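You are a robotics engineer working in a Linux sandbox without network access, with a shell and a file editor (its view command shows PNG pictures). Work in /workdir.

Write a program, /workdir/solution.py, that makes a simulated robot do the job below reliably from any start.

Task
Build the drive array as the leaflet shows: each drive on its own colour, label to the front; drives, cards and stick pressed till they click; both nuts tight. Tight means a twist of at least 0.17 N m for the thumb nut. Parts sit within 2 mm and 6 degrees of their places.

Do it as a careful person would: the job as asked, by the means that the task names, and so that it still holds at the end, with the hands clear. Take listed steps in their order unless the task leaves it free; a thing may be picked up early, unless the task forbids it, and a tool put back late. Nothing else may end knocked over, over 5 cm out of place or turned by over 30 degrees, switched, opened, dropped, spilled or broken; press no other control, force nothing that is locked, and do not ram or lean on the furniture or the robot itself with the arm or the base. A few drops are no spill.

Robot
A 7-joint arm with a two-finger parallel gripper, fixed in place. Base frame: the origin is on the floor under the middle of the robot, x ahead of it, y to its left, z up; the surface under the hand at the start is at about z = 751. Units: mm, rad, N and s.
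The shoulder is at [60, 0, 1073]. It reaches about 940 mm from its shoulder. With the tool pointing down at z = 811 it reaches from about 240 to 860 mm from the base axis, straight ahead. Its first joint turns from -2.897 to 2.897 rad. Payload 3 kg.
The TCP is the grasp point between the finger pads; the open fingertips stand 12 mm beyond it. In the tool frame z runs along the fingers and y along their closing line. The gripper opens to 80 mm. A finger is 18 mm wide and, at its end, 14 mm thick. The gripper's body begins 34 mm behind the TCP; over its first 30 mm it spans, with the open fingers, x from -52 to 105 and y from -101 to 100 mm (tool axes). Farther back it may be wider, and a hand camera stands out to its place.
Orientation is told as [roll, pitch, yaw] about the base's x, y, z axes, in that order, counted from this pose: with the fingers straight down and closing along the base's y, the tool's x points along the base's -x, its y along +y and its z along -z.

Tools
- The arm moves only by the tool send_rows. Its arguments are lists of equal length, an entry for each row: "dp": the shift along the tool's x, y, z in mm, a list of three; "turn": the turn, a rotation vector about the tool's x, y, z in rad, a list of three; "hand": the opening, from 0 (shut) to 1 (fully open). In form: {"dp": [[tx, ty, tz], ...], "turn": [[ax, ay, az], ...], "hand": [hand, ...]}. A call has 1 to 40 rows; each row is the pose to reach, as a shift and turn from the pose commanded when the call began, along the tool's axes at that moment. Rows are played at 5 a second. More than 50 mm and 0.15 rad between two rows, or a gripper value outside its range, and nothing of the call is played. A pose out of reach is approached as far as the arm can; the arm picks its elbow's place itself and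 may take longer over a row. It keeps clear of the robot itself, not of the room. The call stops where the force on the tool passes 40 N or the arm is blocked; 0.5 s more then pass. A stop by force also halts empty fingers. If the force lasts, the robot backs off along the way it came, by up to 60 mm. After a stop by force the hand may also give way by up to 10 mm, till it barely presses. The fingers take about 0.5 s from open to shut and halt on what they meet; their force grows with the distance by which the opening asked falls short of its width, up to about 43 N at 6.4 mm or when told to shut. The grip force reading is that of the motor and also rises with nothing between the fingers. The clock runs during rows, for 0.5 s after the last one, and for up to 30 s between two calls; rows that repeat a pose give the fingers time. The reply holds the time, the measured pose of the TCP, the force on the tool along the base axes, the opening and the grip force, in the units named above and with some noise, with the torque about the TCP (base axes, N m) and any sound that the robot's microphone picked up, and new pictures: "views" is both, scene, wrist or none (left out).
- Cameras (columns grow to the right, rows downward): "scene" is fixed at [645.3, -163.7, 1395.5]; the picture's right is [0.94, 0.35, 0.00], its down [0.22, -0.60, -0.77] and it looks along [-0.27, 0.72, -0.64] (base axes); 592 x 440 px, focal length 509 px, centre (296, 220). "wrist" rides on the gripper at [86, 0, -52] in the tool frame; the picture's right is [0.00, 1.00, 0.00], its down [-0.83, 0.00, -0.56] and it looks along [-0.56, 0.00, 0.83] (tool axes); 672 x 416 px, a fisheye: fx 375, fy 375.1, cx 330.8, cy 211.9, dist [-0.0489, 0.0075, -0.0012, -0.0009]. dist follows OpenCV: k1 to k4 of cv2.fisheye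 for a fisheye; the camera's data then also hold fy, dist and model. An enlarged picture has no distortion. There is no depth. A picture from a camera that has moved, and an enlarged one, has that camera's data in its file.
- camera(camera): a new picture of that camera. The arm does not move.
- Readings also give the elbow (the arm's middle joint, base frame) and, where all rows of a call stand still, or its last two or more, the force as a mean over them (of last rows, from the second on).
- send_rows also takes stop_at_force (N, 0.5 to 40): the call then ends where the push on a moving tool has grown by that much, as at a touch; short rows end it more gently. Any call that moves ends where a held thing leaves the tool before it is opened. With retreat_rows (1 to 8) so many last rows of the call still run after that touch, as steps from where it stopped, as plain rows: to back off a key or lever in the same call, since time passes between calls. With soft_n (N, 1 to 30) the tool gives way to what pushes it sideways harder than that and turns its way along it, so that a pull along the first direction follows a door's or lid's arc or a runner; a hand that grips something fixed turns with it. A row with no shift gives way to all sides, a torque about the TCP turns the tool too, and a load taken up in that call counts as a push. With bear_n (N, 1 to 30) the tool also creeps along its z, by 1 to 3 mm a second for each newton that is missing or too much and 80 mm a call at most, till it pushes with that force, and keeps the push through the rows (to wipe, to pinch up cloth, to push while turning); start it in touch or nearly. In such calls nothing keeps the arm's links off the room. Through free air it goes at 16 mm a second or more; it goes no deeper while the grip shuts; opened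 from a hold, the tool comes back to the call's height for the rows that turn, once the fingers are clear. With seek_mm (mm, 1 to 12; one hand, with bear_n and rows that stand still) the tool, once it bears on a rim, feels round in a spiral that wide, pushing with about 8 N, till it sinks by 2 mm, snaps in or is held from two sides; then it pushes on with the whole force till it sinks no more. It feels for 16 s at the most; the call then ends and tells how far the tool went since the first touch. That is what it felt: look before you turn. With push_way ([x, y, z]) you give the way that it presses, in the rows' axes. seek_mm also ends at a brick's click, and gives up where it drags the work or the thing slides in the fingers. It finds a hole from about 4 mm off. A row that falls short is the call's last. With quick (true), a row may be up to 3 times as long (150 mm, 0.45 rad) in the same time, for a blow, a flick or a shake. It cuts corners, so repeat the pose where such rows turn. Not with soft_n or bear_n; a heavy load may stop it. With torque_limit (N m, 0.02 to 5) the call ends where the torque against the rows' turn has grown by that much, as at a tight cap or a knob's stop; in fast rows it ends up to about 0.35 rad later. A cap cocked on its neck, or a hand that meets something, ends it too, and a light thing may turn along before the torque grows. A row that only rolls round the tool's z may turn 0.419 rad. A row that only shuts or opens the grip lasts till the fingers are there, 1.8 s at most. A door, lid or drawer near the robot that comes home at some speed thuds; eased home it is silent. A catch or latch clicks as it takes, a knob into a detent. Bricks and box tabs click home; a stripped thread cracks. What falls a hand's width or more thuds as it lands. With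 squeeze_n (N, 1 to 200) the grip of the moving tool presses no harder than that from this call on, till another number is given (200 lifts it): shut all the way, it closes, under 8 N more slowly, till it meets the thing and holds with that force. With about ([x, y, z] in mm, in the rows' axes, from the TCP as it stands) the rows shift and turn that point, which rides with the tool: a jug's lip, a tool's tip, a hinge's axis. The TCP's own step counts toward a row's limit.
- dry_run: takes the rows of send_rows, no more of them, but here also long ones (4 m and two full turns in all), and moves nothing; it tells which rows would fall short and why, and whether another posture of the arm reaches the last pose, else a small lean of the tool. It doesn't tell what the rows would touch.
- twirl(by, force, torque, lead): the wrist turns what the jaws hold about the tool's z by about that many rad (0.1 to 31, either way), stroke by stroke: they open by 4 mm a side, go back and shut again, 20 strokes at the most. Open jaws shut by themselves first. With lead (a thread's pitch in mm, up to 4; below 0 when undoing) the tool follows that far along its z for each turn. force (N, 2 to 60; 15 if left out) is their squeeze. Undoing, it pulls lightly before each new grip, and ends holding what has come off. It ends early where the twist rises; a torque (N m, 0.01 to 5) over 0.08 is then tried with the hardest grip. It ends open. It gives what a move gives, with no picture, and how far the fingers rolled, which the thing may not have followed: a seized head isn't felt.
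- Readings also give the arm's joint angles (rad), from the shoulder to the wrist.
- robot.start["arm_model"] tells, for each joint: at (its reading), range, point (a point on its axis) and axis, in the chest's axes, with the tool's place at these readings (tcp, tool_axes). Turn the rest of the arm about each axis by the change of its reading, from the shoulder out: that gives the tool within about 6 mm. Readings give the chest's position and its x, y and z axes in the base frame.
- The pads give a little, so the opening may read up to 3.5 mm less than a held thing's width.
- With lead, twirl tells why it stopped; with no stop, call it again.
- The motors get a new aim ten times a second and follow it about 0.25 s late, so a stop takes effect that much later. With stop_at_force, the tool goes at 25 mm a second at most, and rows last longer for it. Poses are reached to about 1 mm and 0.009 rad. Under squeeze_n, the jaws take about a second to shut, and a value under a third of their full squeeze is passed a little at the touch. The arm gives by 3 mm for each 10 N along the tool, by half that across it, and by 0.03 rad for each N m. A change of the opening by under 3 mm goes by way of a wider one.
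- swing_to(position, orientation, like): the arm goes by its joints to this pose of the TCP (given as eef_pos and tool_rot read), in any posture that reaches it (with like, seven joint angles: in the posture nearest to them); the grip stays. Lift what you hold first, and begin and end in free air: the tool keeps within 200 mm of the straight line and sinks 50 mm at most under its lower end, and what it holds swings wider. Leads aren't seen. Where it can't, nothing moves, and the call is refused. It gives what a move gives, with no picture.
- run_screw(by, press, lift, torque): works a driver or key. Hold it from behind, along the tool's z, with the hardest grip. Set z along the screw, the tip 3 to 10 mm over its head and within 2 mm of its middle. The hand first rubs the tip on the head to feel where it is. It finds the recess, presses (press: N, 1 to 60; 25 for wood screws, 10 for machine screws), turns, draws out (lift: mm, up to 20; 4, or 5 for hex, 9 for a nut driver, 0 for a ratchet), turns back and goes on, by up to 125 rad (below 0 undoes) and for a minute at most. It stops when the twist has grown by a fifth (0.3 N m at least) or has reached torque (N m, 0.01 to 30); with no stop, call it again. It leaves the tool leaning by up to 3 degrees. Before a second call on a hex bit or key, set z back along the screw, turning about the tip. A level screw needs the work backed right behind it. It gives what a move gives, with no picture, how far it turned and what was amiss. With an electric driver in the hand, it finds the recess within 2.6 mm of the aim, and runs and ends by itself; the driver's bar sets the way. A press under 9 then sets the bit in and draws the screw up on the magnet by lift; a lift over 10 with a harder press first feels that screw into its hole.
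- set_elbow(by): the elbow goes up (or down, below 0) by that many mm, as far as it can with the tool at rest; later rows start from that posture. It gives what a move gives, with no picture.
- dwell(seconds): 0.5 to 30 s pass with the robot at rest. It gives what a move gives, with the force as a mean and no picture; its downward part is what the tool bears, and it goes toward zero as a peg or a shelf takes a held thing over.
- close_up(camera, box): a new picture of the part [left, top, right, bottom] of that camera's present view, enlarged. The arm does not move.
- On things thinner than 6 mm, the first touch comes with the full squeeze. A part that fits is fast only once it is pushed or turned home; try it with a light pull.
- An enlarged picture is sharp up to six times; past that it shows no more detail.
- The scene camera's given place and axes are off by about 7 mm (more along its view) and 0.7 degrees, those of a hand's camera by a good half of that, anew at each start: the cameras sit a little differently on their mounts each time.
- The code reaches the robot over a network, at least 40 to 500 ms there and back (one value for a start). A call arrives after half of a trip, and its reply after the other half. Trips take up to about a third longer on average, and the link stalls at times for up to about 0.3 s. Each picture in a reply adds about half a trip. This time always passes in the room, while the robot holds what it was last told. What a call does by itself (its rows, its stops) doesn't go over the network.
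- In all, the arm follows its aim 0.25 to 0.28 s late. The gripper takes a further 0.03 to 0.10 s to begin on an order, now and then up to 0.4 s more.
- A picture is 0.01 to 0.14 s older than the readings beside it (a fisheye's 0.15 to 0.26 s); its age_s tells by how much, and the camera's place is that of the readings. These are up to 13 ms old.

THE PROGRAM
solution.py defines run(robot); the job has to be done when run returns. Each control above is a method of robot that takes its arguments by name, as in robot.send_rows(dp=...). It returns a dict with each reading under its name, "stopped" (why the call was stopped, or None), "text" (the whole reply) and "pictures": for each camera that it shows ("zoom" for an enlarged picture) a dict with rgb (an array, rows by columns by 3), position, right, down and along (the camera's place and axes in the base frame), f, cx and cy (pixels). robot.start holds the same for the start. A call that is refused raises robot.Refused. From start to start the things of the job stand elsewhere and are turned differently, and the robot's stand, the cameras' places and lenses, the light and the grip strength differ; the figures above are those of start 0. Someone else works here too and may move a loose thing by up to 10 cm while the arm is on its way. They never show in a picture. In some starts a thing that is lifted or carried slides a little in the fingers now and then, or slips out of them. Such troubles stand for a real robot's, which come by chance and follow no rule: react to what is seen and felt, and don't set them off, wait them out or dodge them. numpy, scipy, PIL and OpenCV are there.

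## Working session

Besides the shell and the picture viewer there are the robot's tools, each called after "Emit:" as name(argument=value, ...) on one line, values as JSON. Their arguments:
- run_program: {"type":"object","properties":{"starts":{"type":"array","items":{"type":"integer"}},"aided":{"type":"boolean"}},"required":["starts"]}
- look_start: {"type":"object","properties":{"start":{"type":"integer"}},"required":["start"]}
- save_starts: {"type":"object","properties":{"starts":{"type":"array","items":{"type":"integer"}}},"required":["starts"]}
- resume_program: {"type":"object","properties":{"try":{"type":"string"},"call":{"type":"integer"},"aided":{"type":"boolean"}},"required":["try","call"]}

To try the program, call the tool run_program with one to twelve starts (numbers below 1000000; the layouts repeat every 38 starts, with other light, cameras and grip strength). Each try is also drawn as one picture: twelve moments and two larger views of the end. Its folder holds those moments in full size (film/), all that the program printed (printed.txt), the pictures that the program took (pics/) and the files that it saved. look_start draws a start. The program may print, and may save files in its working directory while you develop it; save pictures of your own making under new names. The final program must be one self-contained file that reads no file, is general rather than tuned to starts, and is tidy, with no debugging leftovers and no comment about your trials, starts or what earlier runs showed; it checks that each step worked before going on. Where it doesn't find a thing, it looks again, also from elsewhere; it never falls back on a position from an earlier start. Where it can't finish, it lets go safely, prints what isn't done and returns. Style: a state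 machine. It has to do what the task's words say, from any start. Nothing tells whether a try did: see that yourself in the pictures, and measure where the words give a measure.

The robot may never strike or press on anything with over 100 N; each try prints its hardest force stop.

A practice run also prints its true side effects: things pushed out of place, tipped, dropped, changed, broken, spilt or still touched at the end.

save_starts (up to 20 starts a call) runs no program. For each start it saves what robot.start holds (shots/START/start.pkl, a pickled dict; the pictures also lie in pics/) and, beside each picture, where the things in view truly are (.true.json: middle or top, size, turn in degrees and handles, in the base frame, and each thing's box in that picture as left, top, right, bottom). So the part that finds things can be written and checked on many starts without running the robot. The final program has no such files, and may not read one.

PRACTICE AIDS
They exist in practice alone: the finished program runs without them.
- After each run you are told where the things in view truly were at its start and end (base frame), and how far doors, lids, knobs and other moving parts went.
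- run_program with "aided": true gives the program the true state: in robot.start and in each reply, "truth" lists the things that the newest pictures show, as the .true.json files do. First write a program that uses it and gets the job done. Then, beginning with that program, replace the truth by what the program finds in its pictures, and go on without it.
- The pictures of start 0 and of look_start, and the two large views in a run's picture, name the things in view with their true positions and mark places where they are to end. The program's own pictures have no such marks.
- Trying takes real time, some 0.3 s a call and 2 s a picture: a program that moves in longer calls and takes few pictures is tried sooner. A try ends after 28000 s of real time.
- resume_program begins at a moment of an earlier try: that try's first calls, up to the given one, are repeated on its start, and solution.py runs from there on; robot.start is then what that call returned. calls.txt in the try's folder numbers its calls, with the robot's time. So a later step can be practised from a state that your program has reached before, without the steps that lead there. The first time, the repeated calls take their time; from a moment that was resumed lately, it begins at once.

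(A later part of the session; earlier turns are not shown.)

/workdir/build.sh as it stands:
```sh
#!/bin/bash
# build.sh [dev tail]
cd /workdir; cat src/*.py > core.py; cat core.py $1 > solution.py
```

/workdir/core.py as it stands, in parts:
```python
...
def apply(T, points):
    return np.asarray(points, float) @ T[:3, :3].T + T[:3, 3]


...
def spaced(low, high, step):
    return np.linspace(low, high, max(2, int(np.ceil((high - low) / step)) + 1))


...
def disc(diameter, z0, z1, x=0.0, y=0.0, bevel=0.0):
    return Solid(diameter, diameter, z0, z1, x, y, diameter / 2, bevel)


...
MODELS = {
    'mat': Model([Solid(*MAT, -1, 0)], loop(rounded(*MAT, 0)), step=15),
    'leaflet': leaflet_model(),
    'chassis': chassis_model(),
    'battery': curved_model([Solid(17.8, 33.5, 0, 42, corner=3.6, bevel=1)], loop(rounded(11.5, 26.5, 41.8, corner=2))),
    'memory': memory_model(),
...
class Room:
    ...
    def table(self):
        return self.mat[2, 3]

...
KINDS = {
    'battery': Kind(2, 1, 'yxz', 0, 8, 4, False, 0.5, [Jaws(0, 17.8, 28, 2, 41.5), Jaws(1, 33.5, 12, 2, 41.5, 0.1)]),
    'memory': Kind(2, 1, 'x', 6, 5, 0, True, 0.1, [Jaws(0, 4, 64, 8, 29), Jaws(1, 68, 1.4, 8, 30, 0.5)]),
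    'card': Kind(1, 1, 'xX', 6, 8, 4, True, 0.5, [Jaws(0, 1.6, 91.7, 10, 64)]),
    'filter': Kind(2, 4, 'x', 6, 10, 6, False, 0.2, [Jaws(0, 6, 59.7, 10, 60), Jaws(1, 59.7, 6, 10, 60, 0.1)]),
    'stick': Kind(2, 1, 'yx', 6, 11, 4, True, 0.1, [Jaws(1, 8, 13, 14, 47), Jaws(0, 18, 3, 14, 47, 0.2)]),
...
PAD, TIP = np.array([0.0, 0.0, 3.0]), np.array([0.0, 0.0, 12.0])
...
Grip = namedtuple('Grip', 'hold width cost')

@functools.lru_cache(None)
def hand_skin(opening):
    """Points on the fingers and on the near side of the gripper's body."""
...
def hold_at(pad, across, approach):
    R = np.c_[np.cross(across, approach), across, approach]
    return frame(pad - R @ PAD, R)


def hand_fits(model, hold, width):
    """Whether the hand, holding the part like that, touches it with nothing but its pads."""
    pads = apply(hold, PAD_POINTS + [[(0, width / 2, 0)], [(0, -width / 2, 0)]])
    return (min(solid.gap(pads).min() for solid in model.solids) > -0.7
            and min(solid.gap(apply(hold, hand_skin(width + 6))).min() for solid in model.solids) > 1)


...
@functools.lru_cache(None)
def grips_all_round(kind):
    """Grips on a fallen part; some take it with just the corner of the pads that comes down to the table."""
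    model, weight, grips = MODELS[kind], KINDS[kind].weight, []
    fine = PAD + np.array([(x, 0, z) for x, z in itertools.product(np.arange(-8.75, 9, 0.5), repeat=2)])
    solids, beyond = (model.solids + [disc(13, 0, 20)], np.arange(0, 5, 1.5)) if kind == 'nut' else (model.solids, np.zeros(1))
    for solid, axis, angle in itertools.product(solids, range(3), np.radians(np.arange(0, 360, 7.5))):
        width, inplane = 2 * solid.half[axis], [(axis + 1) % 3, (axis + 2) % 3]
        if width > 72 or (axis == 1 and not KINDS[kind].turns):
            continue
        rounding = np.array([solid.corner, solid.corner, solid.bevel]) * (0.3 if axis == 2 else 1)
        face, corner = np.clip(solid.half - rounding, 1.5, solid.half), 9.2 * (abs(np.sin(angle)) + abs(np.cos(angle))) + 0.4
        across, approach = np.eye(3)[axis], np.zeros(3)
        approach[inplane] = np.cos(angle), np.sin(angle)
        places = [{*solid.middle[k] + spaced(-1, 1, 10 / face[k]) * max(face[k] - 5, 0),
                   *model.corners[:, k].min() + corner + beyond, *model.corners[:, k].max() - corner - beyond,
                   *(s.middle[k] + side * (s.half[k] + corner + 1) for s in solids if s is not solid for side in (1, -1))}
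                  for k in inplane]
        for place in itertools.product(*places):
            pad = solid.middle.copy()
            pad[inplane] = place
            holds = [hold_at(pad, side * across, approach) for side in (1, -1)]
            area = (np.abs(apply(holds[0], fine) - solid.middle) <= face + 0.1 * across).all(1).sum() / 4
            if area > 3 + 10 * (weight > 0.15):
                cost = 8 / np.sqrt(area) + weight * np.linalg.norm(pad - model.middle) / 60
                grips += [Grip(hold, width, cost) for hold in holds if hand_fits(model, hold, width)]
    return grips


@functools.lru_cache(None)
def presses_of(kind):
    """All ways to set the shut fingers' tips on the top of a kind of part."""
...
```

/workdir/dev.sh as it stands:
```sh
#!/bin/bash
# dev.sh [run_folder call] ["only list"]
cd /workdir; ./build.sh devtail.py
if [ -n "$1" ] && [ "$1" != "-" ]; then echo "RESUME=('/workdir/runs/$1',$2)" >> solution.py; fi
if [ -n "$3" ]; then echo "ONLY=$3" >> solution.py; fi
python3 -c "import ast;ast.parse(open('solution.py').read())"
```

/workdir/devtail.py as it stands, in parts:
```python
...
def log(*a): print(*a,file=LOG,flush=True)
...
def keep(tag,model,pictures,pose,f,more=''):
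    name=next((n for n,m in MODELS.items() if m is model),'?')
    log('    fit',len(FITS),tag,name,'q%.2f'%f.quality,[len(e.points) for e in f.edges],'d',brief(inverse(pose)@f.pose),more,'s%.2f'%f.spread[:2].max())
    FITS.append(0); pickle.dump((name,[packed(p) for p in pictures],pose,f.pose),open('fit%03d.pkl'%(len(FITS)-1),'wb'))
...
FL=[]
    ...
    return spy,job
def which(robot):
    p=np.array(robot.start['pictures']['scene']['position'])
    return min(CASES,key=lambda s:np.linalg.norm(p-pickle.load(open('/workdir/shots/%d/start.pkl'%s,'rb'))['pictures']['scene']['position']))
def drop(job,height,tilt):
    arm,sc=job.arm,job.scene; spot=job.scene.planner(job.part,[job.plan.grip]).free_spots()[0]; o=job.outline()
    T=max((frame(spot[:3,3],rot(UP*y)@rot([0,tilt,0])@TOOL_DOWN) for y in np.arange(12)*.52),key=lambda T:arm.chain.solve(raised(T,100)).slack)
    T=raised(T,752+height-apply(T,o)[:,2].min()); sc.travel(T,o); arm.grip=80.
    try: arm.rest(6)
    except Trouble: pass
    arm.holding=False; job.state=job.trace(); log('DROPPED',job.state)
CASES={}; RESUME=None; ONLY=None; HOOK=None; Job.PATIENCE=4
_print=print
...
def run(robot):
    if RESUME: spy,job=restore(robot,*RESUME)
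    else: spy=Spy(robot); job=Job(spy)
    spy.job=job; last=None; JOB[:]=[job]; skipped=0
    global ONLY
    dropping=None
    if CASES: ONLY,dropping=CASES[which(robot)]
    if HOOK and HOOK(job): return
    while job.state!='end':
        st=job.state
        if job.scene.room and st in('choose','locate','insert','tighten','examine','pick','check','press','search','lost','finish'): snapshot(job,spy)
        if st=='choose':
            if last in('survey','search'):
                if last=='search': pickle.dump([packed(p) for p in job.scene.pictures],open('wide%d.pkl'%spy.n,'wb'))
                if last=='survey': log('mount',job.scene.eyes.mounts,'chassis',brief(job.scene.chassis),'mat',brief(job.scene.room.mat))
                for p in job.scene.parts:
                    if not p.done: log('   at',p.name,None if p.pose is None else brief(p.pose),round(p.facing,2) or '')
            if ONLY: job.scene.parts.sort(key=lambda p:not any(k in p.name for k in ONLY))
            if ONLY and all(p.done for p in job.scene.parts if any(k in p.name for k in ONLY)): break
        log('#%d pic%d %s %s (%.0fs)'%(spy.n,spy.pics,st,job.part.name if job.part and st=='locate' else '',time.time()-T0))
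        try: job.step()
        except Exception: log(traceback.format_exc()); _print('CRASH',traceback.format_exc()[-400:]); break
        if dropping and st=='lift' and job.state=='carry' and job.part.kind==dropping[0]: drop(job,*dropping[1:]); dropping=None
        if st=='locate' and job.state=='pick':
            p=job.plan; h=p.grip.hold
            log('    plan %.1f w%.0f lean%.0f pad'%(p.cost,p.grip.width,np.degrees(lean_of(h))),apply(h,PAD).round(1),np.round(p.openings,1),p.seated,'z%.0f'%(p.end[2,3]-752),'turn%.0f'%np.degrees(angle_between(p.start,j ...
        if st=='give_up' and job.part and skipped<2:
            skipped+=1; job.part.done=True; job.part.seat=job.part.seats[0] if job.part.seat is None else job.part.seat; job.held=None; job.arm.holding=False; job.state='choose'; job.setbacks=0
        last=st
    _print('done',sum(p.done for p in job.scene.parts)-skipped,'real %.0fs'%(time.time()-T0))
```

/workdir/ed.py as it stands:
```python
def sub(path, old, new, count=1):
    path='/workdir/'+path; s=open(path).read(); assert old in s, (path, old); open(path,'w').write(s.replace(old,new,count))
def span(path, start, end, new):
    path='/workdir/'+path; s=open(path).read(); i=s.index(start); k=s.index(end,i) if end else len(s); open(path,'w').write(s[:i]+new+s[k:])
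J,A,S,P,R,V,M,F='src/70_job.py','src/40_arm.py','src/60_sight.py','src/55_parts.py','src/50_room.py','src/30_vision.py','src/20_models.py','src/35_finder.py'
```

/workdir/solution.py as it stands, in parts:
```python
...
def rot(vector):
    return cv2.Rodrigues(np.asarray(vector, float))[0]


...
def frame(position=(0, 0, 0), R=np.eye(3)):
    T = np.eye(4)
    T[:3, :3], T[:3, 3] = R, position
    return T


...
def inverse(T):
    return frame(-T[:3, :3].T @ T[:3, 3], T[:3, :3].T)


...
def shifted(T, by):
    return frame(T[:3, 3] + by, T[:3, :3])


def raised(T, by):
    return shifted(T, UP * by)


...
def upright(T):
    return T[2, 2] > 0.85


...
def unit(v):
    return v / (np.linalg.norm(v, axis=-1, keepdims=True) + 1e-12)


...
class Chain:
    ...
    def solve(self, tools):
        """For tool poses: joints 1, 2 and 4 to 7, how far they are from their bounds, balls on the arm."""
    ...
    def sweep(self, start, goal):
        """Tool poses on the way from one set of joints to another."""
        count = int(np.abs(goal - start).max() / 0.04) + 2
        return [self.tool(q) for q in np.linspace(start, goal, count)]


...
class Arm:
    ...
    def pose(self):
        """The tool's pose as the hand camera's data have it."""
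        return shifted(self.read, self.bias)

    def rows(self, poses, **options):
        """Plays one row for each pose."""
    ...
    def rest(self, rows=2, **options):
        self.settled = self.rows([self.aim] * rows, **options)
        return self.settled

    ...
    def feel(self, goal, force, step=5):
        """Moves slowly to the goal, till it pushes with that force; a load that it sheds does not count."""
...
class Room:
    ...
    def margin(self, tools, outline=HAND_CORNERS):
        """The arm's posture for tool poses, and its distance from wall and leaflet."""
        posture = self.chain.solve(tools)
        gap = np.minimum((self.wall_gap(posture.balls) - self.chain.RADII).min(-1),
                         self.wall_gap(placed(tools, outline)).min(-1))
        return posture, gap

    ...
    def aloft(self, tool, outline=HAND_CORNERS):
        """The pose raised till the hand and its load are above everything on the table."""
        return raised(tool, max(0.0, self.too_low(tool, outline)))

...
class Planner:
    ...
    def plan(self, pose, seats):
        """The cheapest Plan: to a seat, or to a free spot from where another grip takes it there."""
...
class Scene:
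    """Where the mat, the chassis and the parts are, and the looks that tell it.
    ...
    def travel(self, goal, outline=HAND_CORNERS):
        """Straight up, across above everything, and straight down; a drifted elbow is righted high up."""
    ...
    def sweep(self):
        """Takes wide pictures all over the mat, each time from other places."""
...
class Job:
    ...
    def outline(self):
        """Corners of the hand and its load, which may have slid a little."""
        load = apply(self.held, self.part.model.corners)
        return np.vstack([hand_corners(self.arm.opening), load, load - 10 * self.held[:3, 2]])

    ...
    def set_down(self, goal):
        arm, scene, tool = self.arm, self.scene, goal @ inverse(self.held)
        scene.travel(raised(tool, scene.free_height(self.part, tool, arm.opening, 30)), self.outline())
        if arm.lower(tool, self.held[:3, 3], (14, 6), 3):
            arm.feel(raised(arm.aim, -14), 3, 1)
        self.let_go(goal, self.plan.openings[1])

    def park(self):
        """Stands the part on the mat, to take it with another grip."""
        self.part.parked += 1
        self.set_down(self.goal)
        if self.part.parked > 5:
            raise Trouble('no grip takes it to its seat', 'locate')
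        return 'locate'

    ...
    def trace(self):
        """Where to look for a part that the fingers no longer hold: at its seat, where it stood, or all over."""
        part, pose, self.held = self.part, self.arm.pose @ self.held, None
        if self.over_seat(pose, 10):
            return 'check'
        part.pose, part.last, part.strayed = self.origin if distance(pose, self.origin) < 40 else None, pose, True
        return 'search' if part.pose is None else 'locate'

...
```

```bash
cd /workdir && pkill -f t28.py; cat > tmp/e.py <<'E'
from ed import *
span(P,"def grips_all_round(kind):","@functools.lru_cache(None)\ndef presses_of",'''def grips_all_round(kind):
    """Grips on a fallen part; some take it with just the corner of the pads that comes down to the table."""
    model, weight, grips = MODELS[kind], KINDS[kind].weight, []
    fine = PAD + np.array([(x, 0, z) for x, z in itertools.product(np.arange(-8.75, 9, 0.5), repeat=2)])
    ways = list(itertools.product(model.solids, range(3 if KINDS[kind].turns else 1), np.radians(np.arange(0, 360, 7.5))))
    if not KINDS[kind].turns:
        ways.append((disc(13, 0, model.height), 2, np.pi / 2))
    for solid, axis, angle in (way for way in ways if way[0].half[way[1]] < 36):
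        width, inplane = 2 * solid.half[axis], [(axis + 1) % 3, (axis + 2) % 3]
        rounding = np.array([solid.corner, solid.corner, solid.bevel]) * (0.3 if axis == 2 else 1)
        face, corner = np.clip(solid.half - rounding, 1.5, solid.half), 9.2 * (abs(np.sin(angle)) + abs(np.cos(angle))) + 0.4
        across, approach = np.eye(3)[axis], np.zeros(3)
        approach[inplane] = np.cos(angle), np.sin(angle)
        places = [{*solid.middle[k] + spaced(-1, 1, 10 / face[k]) * max(face[k] - 5, 0),
                   *model.corners[:, k].max() - corner - np.arange(0, 5 if kind == 'nut' and k == 2 else 1, 1.5),
                   model.corners[:, k].min() + corner,
                   *(s.middle[k] + side * (s.half[k] + corner + 1) for s in model.solids if s is not solid for side in (1, -1))}
                  for k in inplane]
        for place in itertools.product(*places):
            pad = solid.middle.copy()
            pad[inplane] = place
            holds = [hold_at(pad, side * across, approach) for side in (1, -1)]
            area = (np.abs(apply(holds[0], fine) - solid.middle) <= face + 0.1 * across).all(1).sum() / 4
            if area > 3 + 10 * (weight > 0.15):
                cost = 8 / np.sqrt(area) + weight * np.linalg.norm(pad - model.middle) / 60
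                grips += [Grip(hold, width, cost) for hold in holds if hand_fits(model, hold, width)]
    return grips


''')
E
python3 tmp/e.py && ./build.sh && (timeout 400 python3 t28.py 1 nut 8 > tmp/a1.txt 2>&1 &) ; timeout 400 python3 t28.py 2 plate,card,memory,sleeve 3 > tmp/a2.txt 2>&1; sleep 20; cat tmp/a1.txt tmp/a2.txt
```

```text
nut 1922 1.7s
   17 r425 y>y 6.4(g0.9) w20 -14/0 3s | y>SEAT 1.5(g1.5) w24 30/-59 5s
   19 r454 y>y 8.1(g0.9) w20 -15/0 3s | y>SEAT 1.7(g1.5) w24 30/-59 6s
   32 r299 y>y 7.5(g1.9) w13 15/14 4s | y>SEAT 1.5(g1.5) w24 30/-59 4s
   28 r378 y>y 6.7(g0.9) w20 14/0 3s | y>SEAT 1.5(g1.5) w24 30/-59 5s
   14 r655 y>y 8.3(g0.9) w20 -14/0 3s | y>SEAT 1.5(g1.5) w24 -22/67 5s
   15 r445 y>y 7.0(g1.5) w24 -7/-7 5s | y>SEAT 1.7(g1.5) w24 -22/67 6s
   16 r398 y>y 6.3(g0.9) w20 15/0 4s | y>SEAT 1.6(g1.5) w24 30/-59 7s
   19 r428 y>U 4.5(g1.8) w24 45/-33 7s
   20 r397 z>y 10.1(g1.8) w13 52/-26 12s | y>SEAT 1.8(g1.5) w24 22/-67 5s
   31 r511 z>y 9.7(g1.8) w13 52/-26 9s | y>SEAT 1.6(g1.5) w24 15/-75 5s
   8 r521 z>z 13.3(g1.9) w13 -22/-22 9s | z>y 9.5(g1.8) w13 52/-26 12s | y>SEAT 1.8(g1.5) w24 15/-75 6s
   32 r244 z>y 10.5(g2.0) w13 -30/48 10s | y>SEAT 2.2(g1.5) w24 15/-75 9s
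   9 r613 z>y 10.6(g1.8) w13 52/-26 16s | y>SEAT 1.7(g1.5) w24 15/-75 9s
   27 r710 z>y 10.4(g1.9) w13 -30/48 13s | y>SEAT 1.6(g1.5) w24 15/-75 5s
   34 r376 z>y 9.4(g1.8) w13 52/-26 10s | y>SEAT 1.6(g1.5) w24 15/-75 5s
plate 6664 17.2s
card 9706 33.3s
   31 r500 x>x 9.9(g0.9) w32 7/7 2s | x>x 9.9(g0.9) w32 7/7 2s | x>x 9.9(g0.9) w32 7/7 2s | x>x 9.9(g0.9) w32 7/7 2s | x>x 9.9(g0.9) w32 7/7 2s
   9 r387 x>x 10.3(g1.2) w32 22/22 2s | x>x 10.3(g1.3) w32 29/29 3s | x>x 10.3(g1.3) w32 29/29 3s | x>x 10.3(g1.3) w32 29/29 3s | x>x 10.3(g1.3) w32 29/29 3s
   4 r701 x>x 10.0(g1.0) w26 15/14 3s | x>x 10.0(g1.0) w32 14/14 2s | x>x 10.2(g1.0) w26 14/14 3s | x>x 10.2(g1.0) w26 14/14 2s | x>x 10.2(g1.0) w26 14/14 3s
   17 r398 NONE take0.3
   7 r352 NONE take0.0
   32 r357 NONE takeinf
memory 9644 10.3s
   26 r464 x>x 10.6(g2.2) w30 7/7 2s | x>x 10.4(g2.2) w30 7/7 2s | x>x 10.4(g2.2) w30 7/7 2s | x>x 10.4(g2.2) w30 7/7 2s | x>x 10.4(g2.2) w30 7/7 2s
   18 r381 x>x 11.3(g2.2) w30 -7/-7 4s | x>x 10.9(g3.0) w30 14/15 4s | x>x 10.4(g1.8) w30 0/0 4s | x>x 10.4(g1.8) w30 0/0 4s | x>x 10.4(g1.8) w30 0/0 4s
   12 r721 x>x 10.0(g1.6) w68 0/0 5s | x>x 10.0(g2.2) w68 7/7 9s | x>x 10.0(g2.2) w68 7/7 10s | x>x 10.0(g2.2) w68 7/7 11s | x>x 10.0(g2.2) w68 7/7 10s
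sleeve 2146 1.3s
   24 r660 y>SEAT 2.2(g1.1) w15 15/-75 7s
   9 r731 y>U 4.1(g1.1) w15 -15/63 4s
   35 r421 y>U 2.0(g1.5) w15 45/-44 2s
```

```bash
cd /workdir && cat > tmp/e.py <<'E'
from ed import *
D='devtail.py'
span(D,"def which(robot):","CASES={}",'''def drop(job,rng):
    arm,sc=job.arm,job.scene; o=job.outline(); top=sc.room.aloft(arm.aim,o); mode='rise' if rng.random()<0.65 else 'swing'; tilt=0
    try:
        if mode=='rise':
            h=rng.uniform(0.1,1)*(top-arm.aim)[2,3]; arm.feel(raised(arm.aim,h),8,15)
            if h>50 and rng.random()<0.7:
                tilt=rng.uniform(0,0.35); a=rng.uniform(0,6.3); T=frame(arm.aim[:3,3],rot(tilt*np.array([np.cos(a),np.sin(a),0]))@arm.aim[:3,:3])
                if sc.room.margin(T,o)[1]>10 and h>(top-arm.aim)[2,3]*0.7: arm.feel(T,5,15)
            arm.grip=min(80,arm.opening+6); arm.rest(6)
        else:
            goal=sc.room.aloft(job.plan.end@inverse(job.held),o); s=rng.uniform(0.1,0.9); path=arm.chain.sweep(arm.chain.solve(top).joints,arm.chain.solve(goal).joints)
            T=sc.room.aloft(path[int(s*len(path))],o); sc.travel(T,o); way=unit((goal-top)[:3,3]*[1,1,0]); arm.grip=min(80,arm.opening+6); h=s
            arm.rows([shifted(T,way*12*k) for k in (1,2,3,3,3,3)])
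    except Trouble as t: log('   (%s)'%t.args[0])
    arm.holding=False; job.setbacks+=1; job.state=job.trace(); log('DROPPED',job.part.name,mode,'%.1f tilt%.2f'%(h,tilt),job.state)
_study=Scene.study; _side=Scene.side_look; SIDE=[]
def side(s,*a,**k):
    p=_side(s,*a,**k); SIDE.append(p); del SIDE[:-3]; return p
def study(s,part):
    p0=part.pose; FL.clear()
    try: _study(s,part)
    finally:
        if FL: keep('study',part.model,list(SIDE),p0,max(FL[-16:],key=lambda f:f.quality),'-> '+('NONE' if part.pose is None else 'mid %s z%s'%(apply(part.pose,part.model.middle).round(1),part.pose[2,:3].round(2))))
Scene.study,Scene.side_look=study,side
''')
sub(D,"CASES={}; RESUME","DROPS={}; RESUME")
sub(D,"Job.PATIENCE=4","Job.PATIENCE=7")
span(D,"    dropping=None\n","    if HOOK","    rng=np.random.default_rng(int(abs(robot.start['pictures']['scene']['position'][0])*1000)); dropping={p.name for p in job.scene.parts if rng.random()<DROPS.get(p.kind,0)}\n")
span(D,"        if dropping and st=='lift'","        if st=='locate' and job.state=='pick'","        if st=='lift' and job.state=='carry' and job.part.name in dropping and not RESUME: dropping.remove(job.part.name); drop(job,rng)\n")
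sub(D,"skipped<2","skipped<3")
sub(D,"p.seated,'z%.0f'%(p.end[2,3]-752)","p.seated,'z%.0f'%(p.end[2,3]-752),'' if upright(p.start) else 'FALLEN %s>%s'%(p.start[2,:3].round(1),p.end[2,:3].round(1))")
sub(J,'''        self.part.parked += 1
        self.set_down(self.goal)
''','''        self.part.parked, self.part.strayed = self.part.parked + 1, not upright(self.origin)
        self.set_down(self.goal)
''')
E
python3 tmp/e.py && ./dev.sh && echo "DROPS=dict(battery=1,filter=.7,fan=.6,comb=.4,sleeve=.35,plate=.7,nut=.6)" >> solution.py
```

```text
(no output)
```

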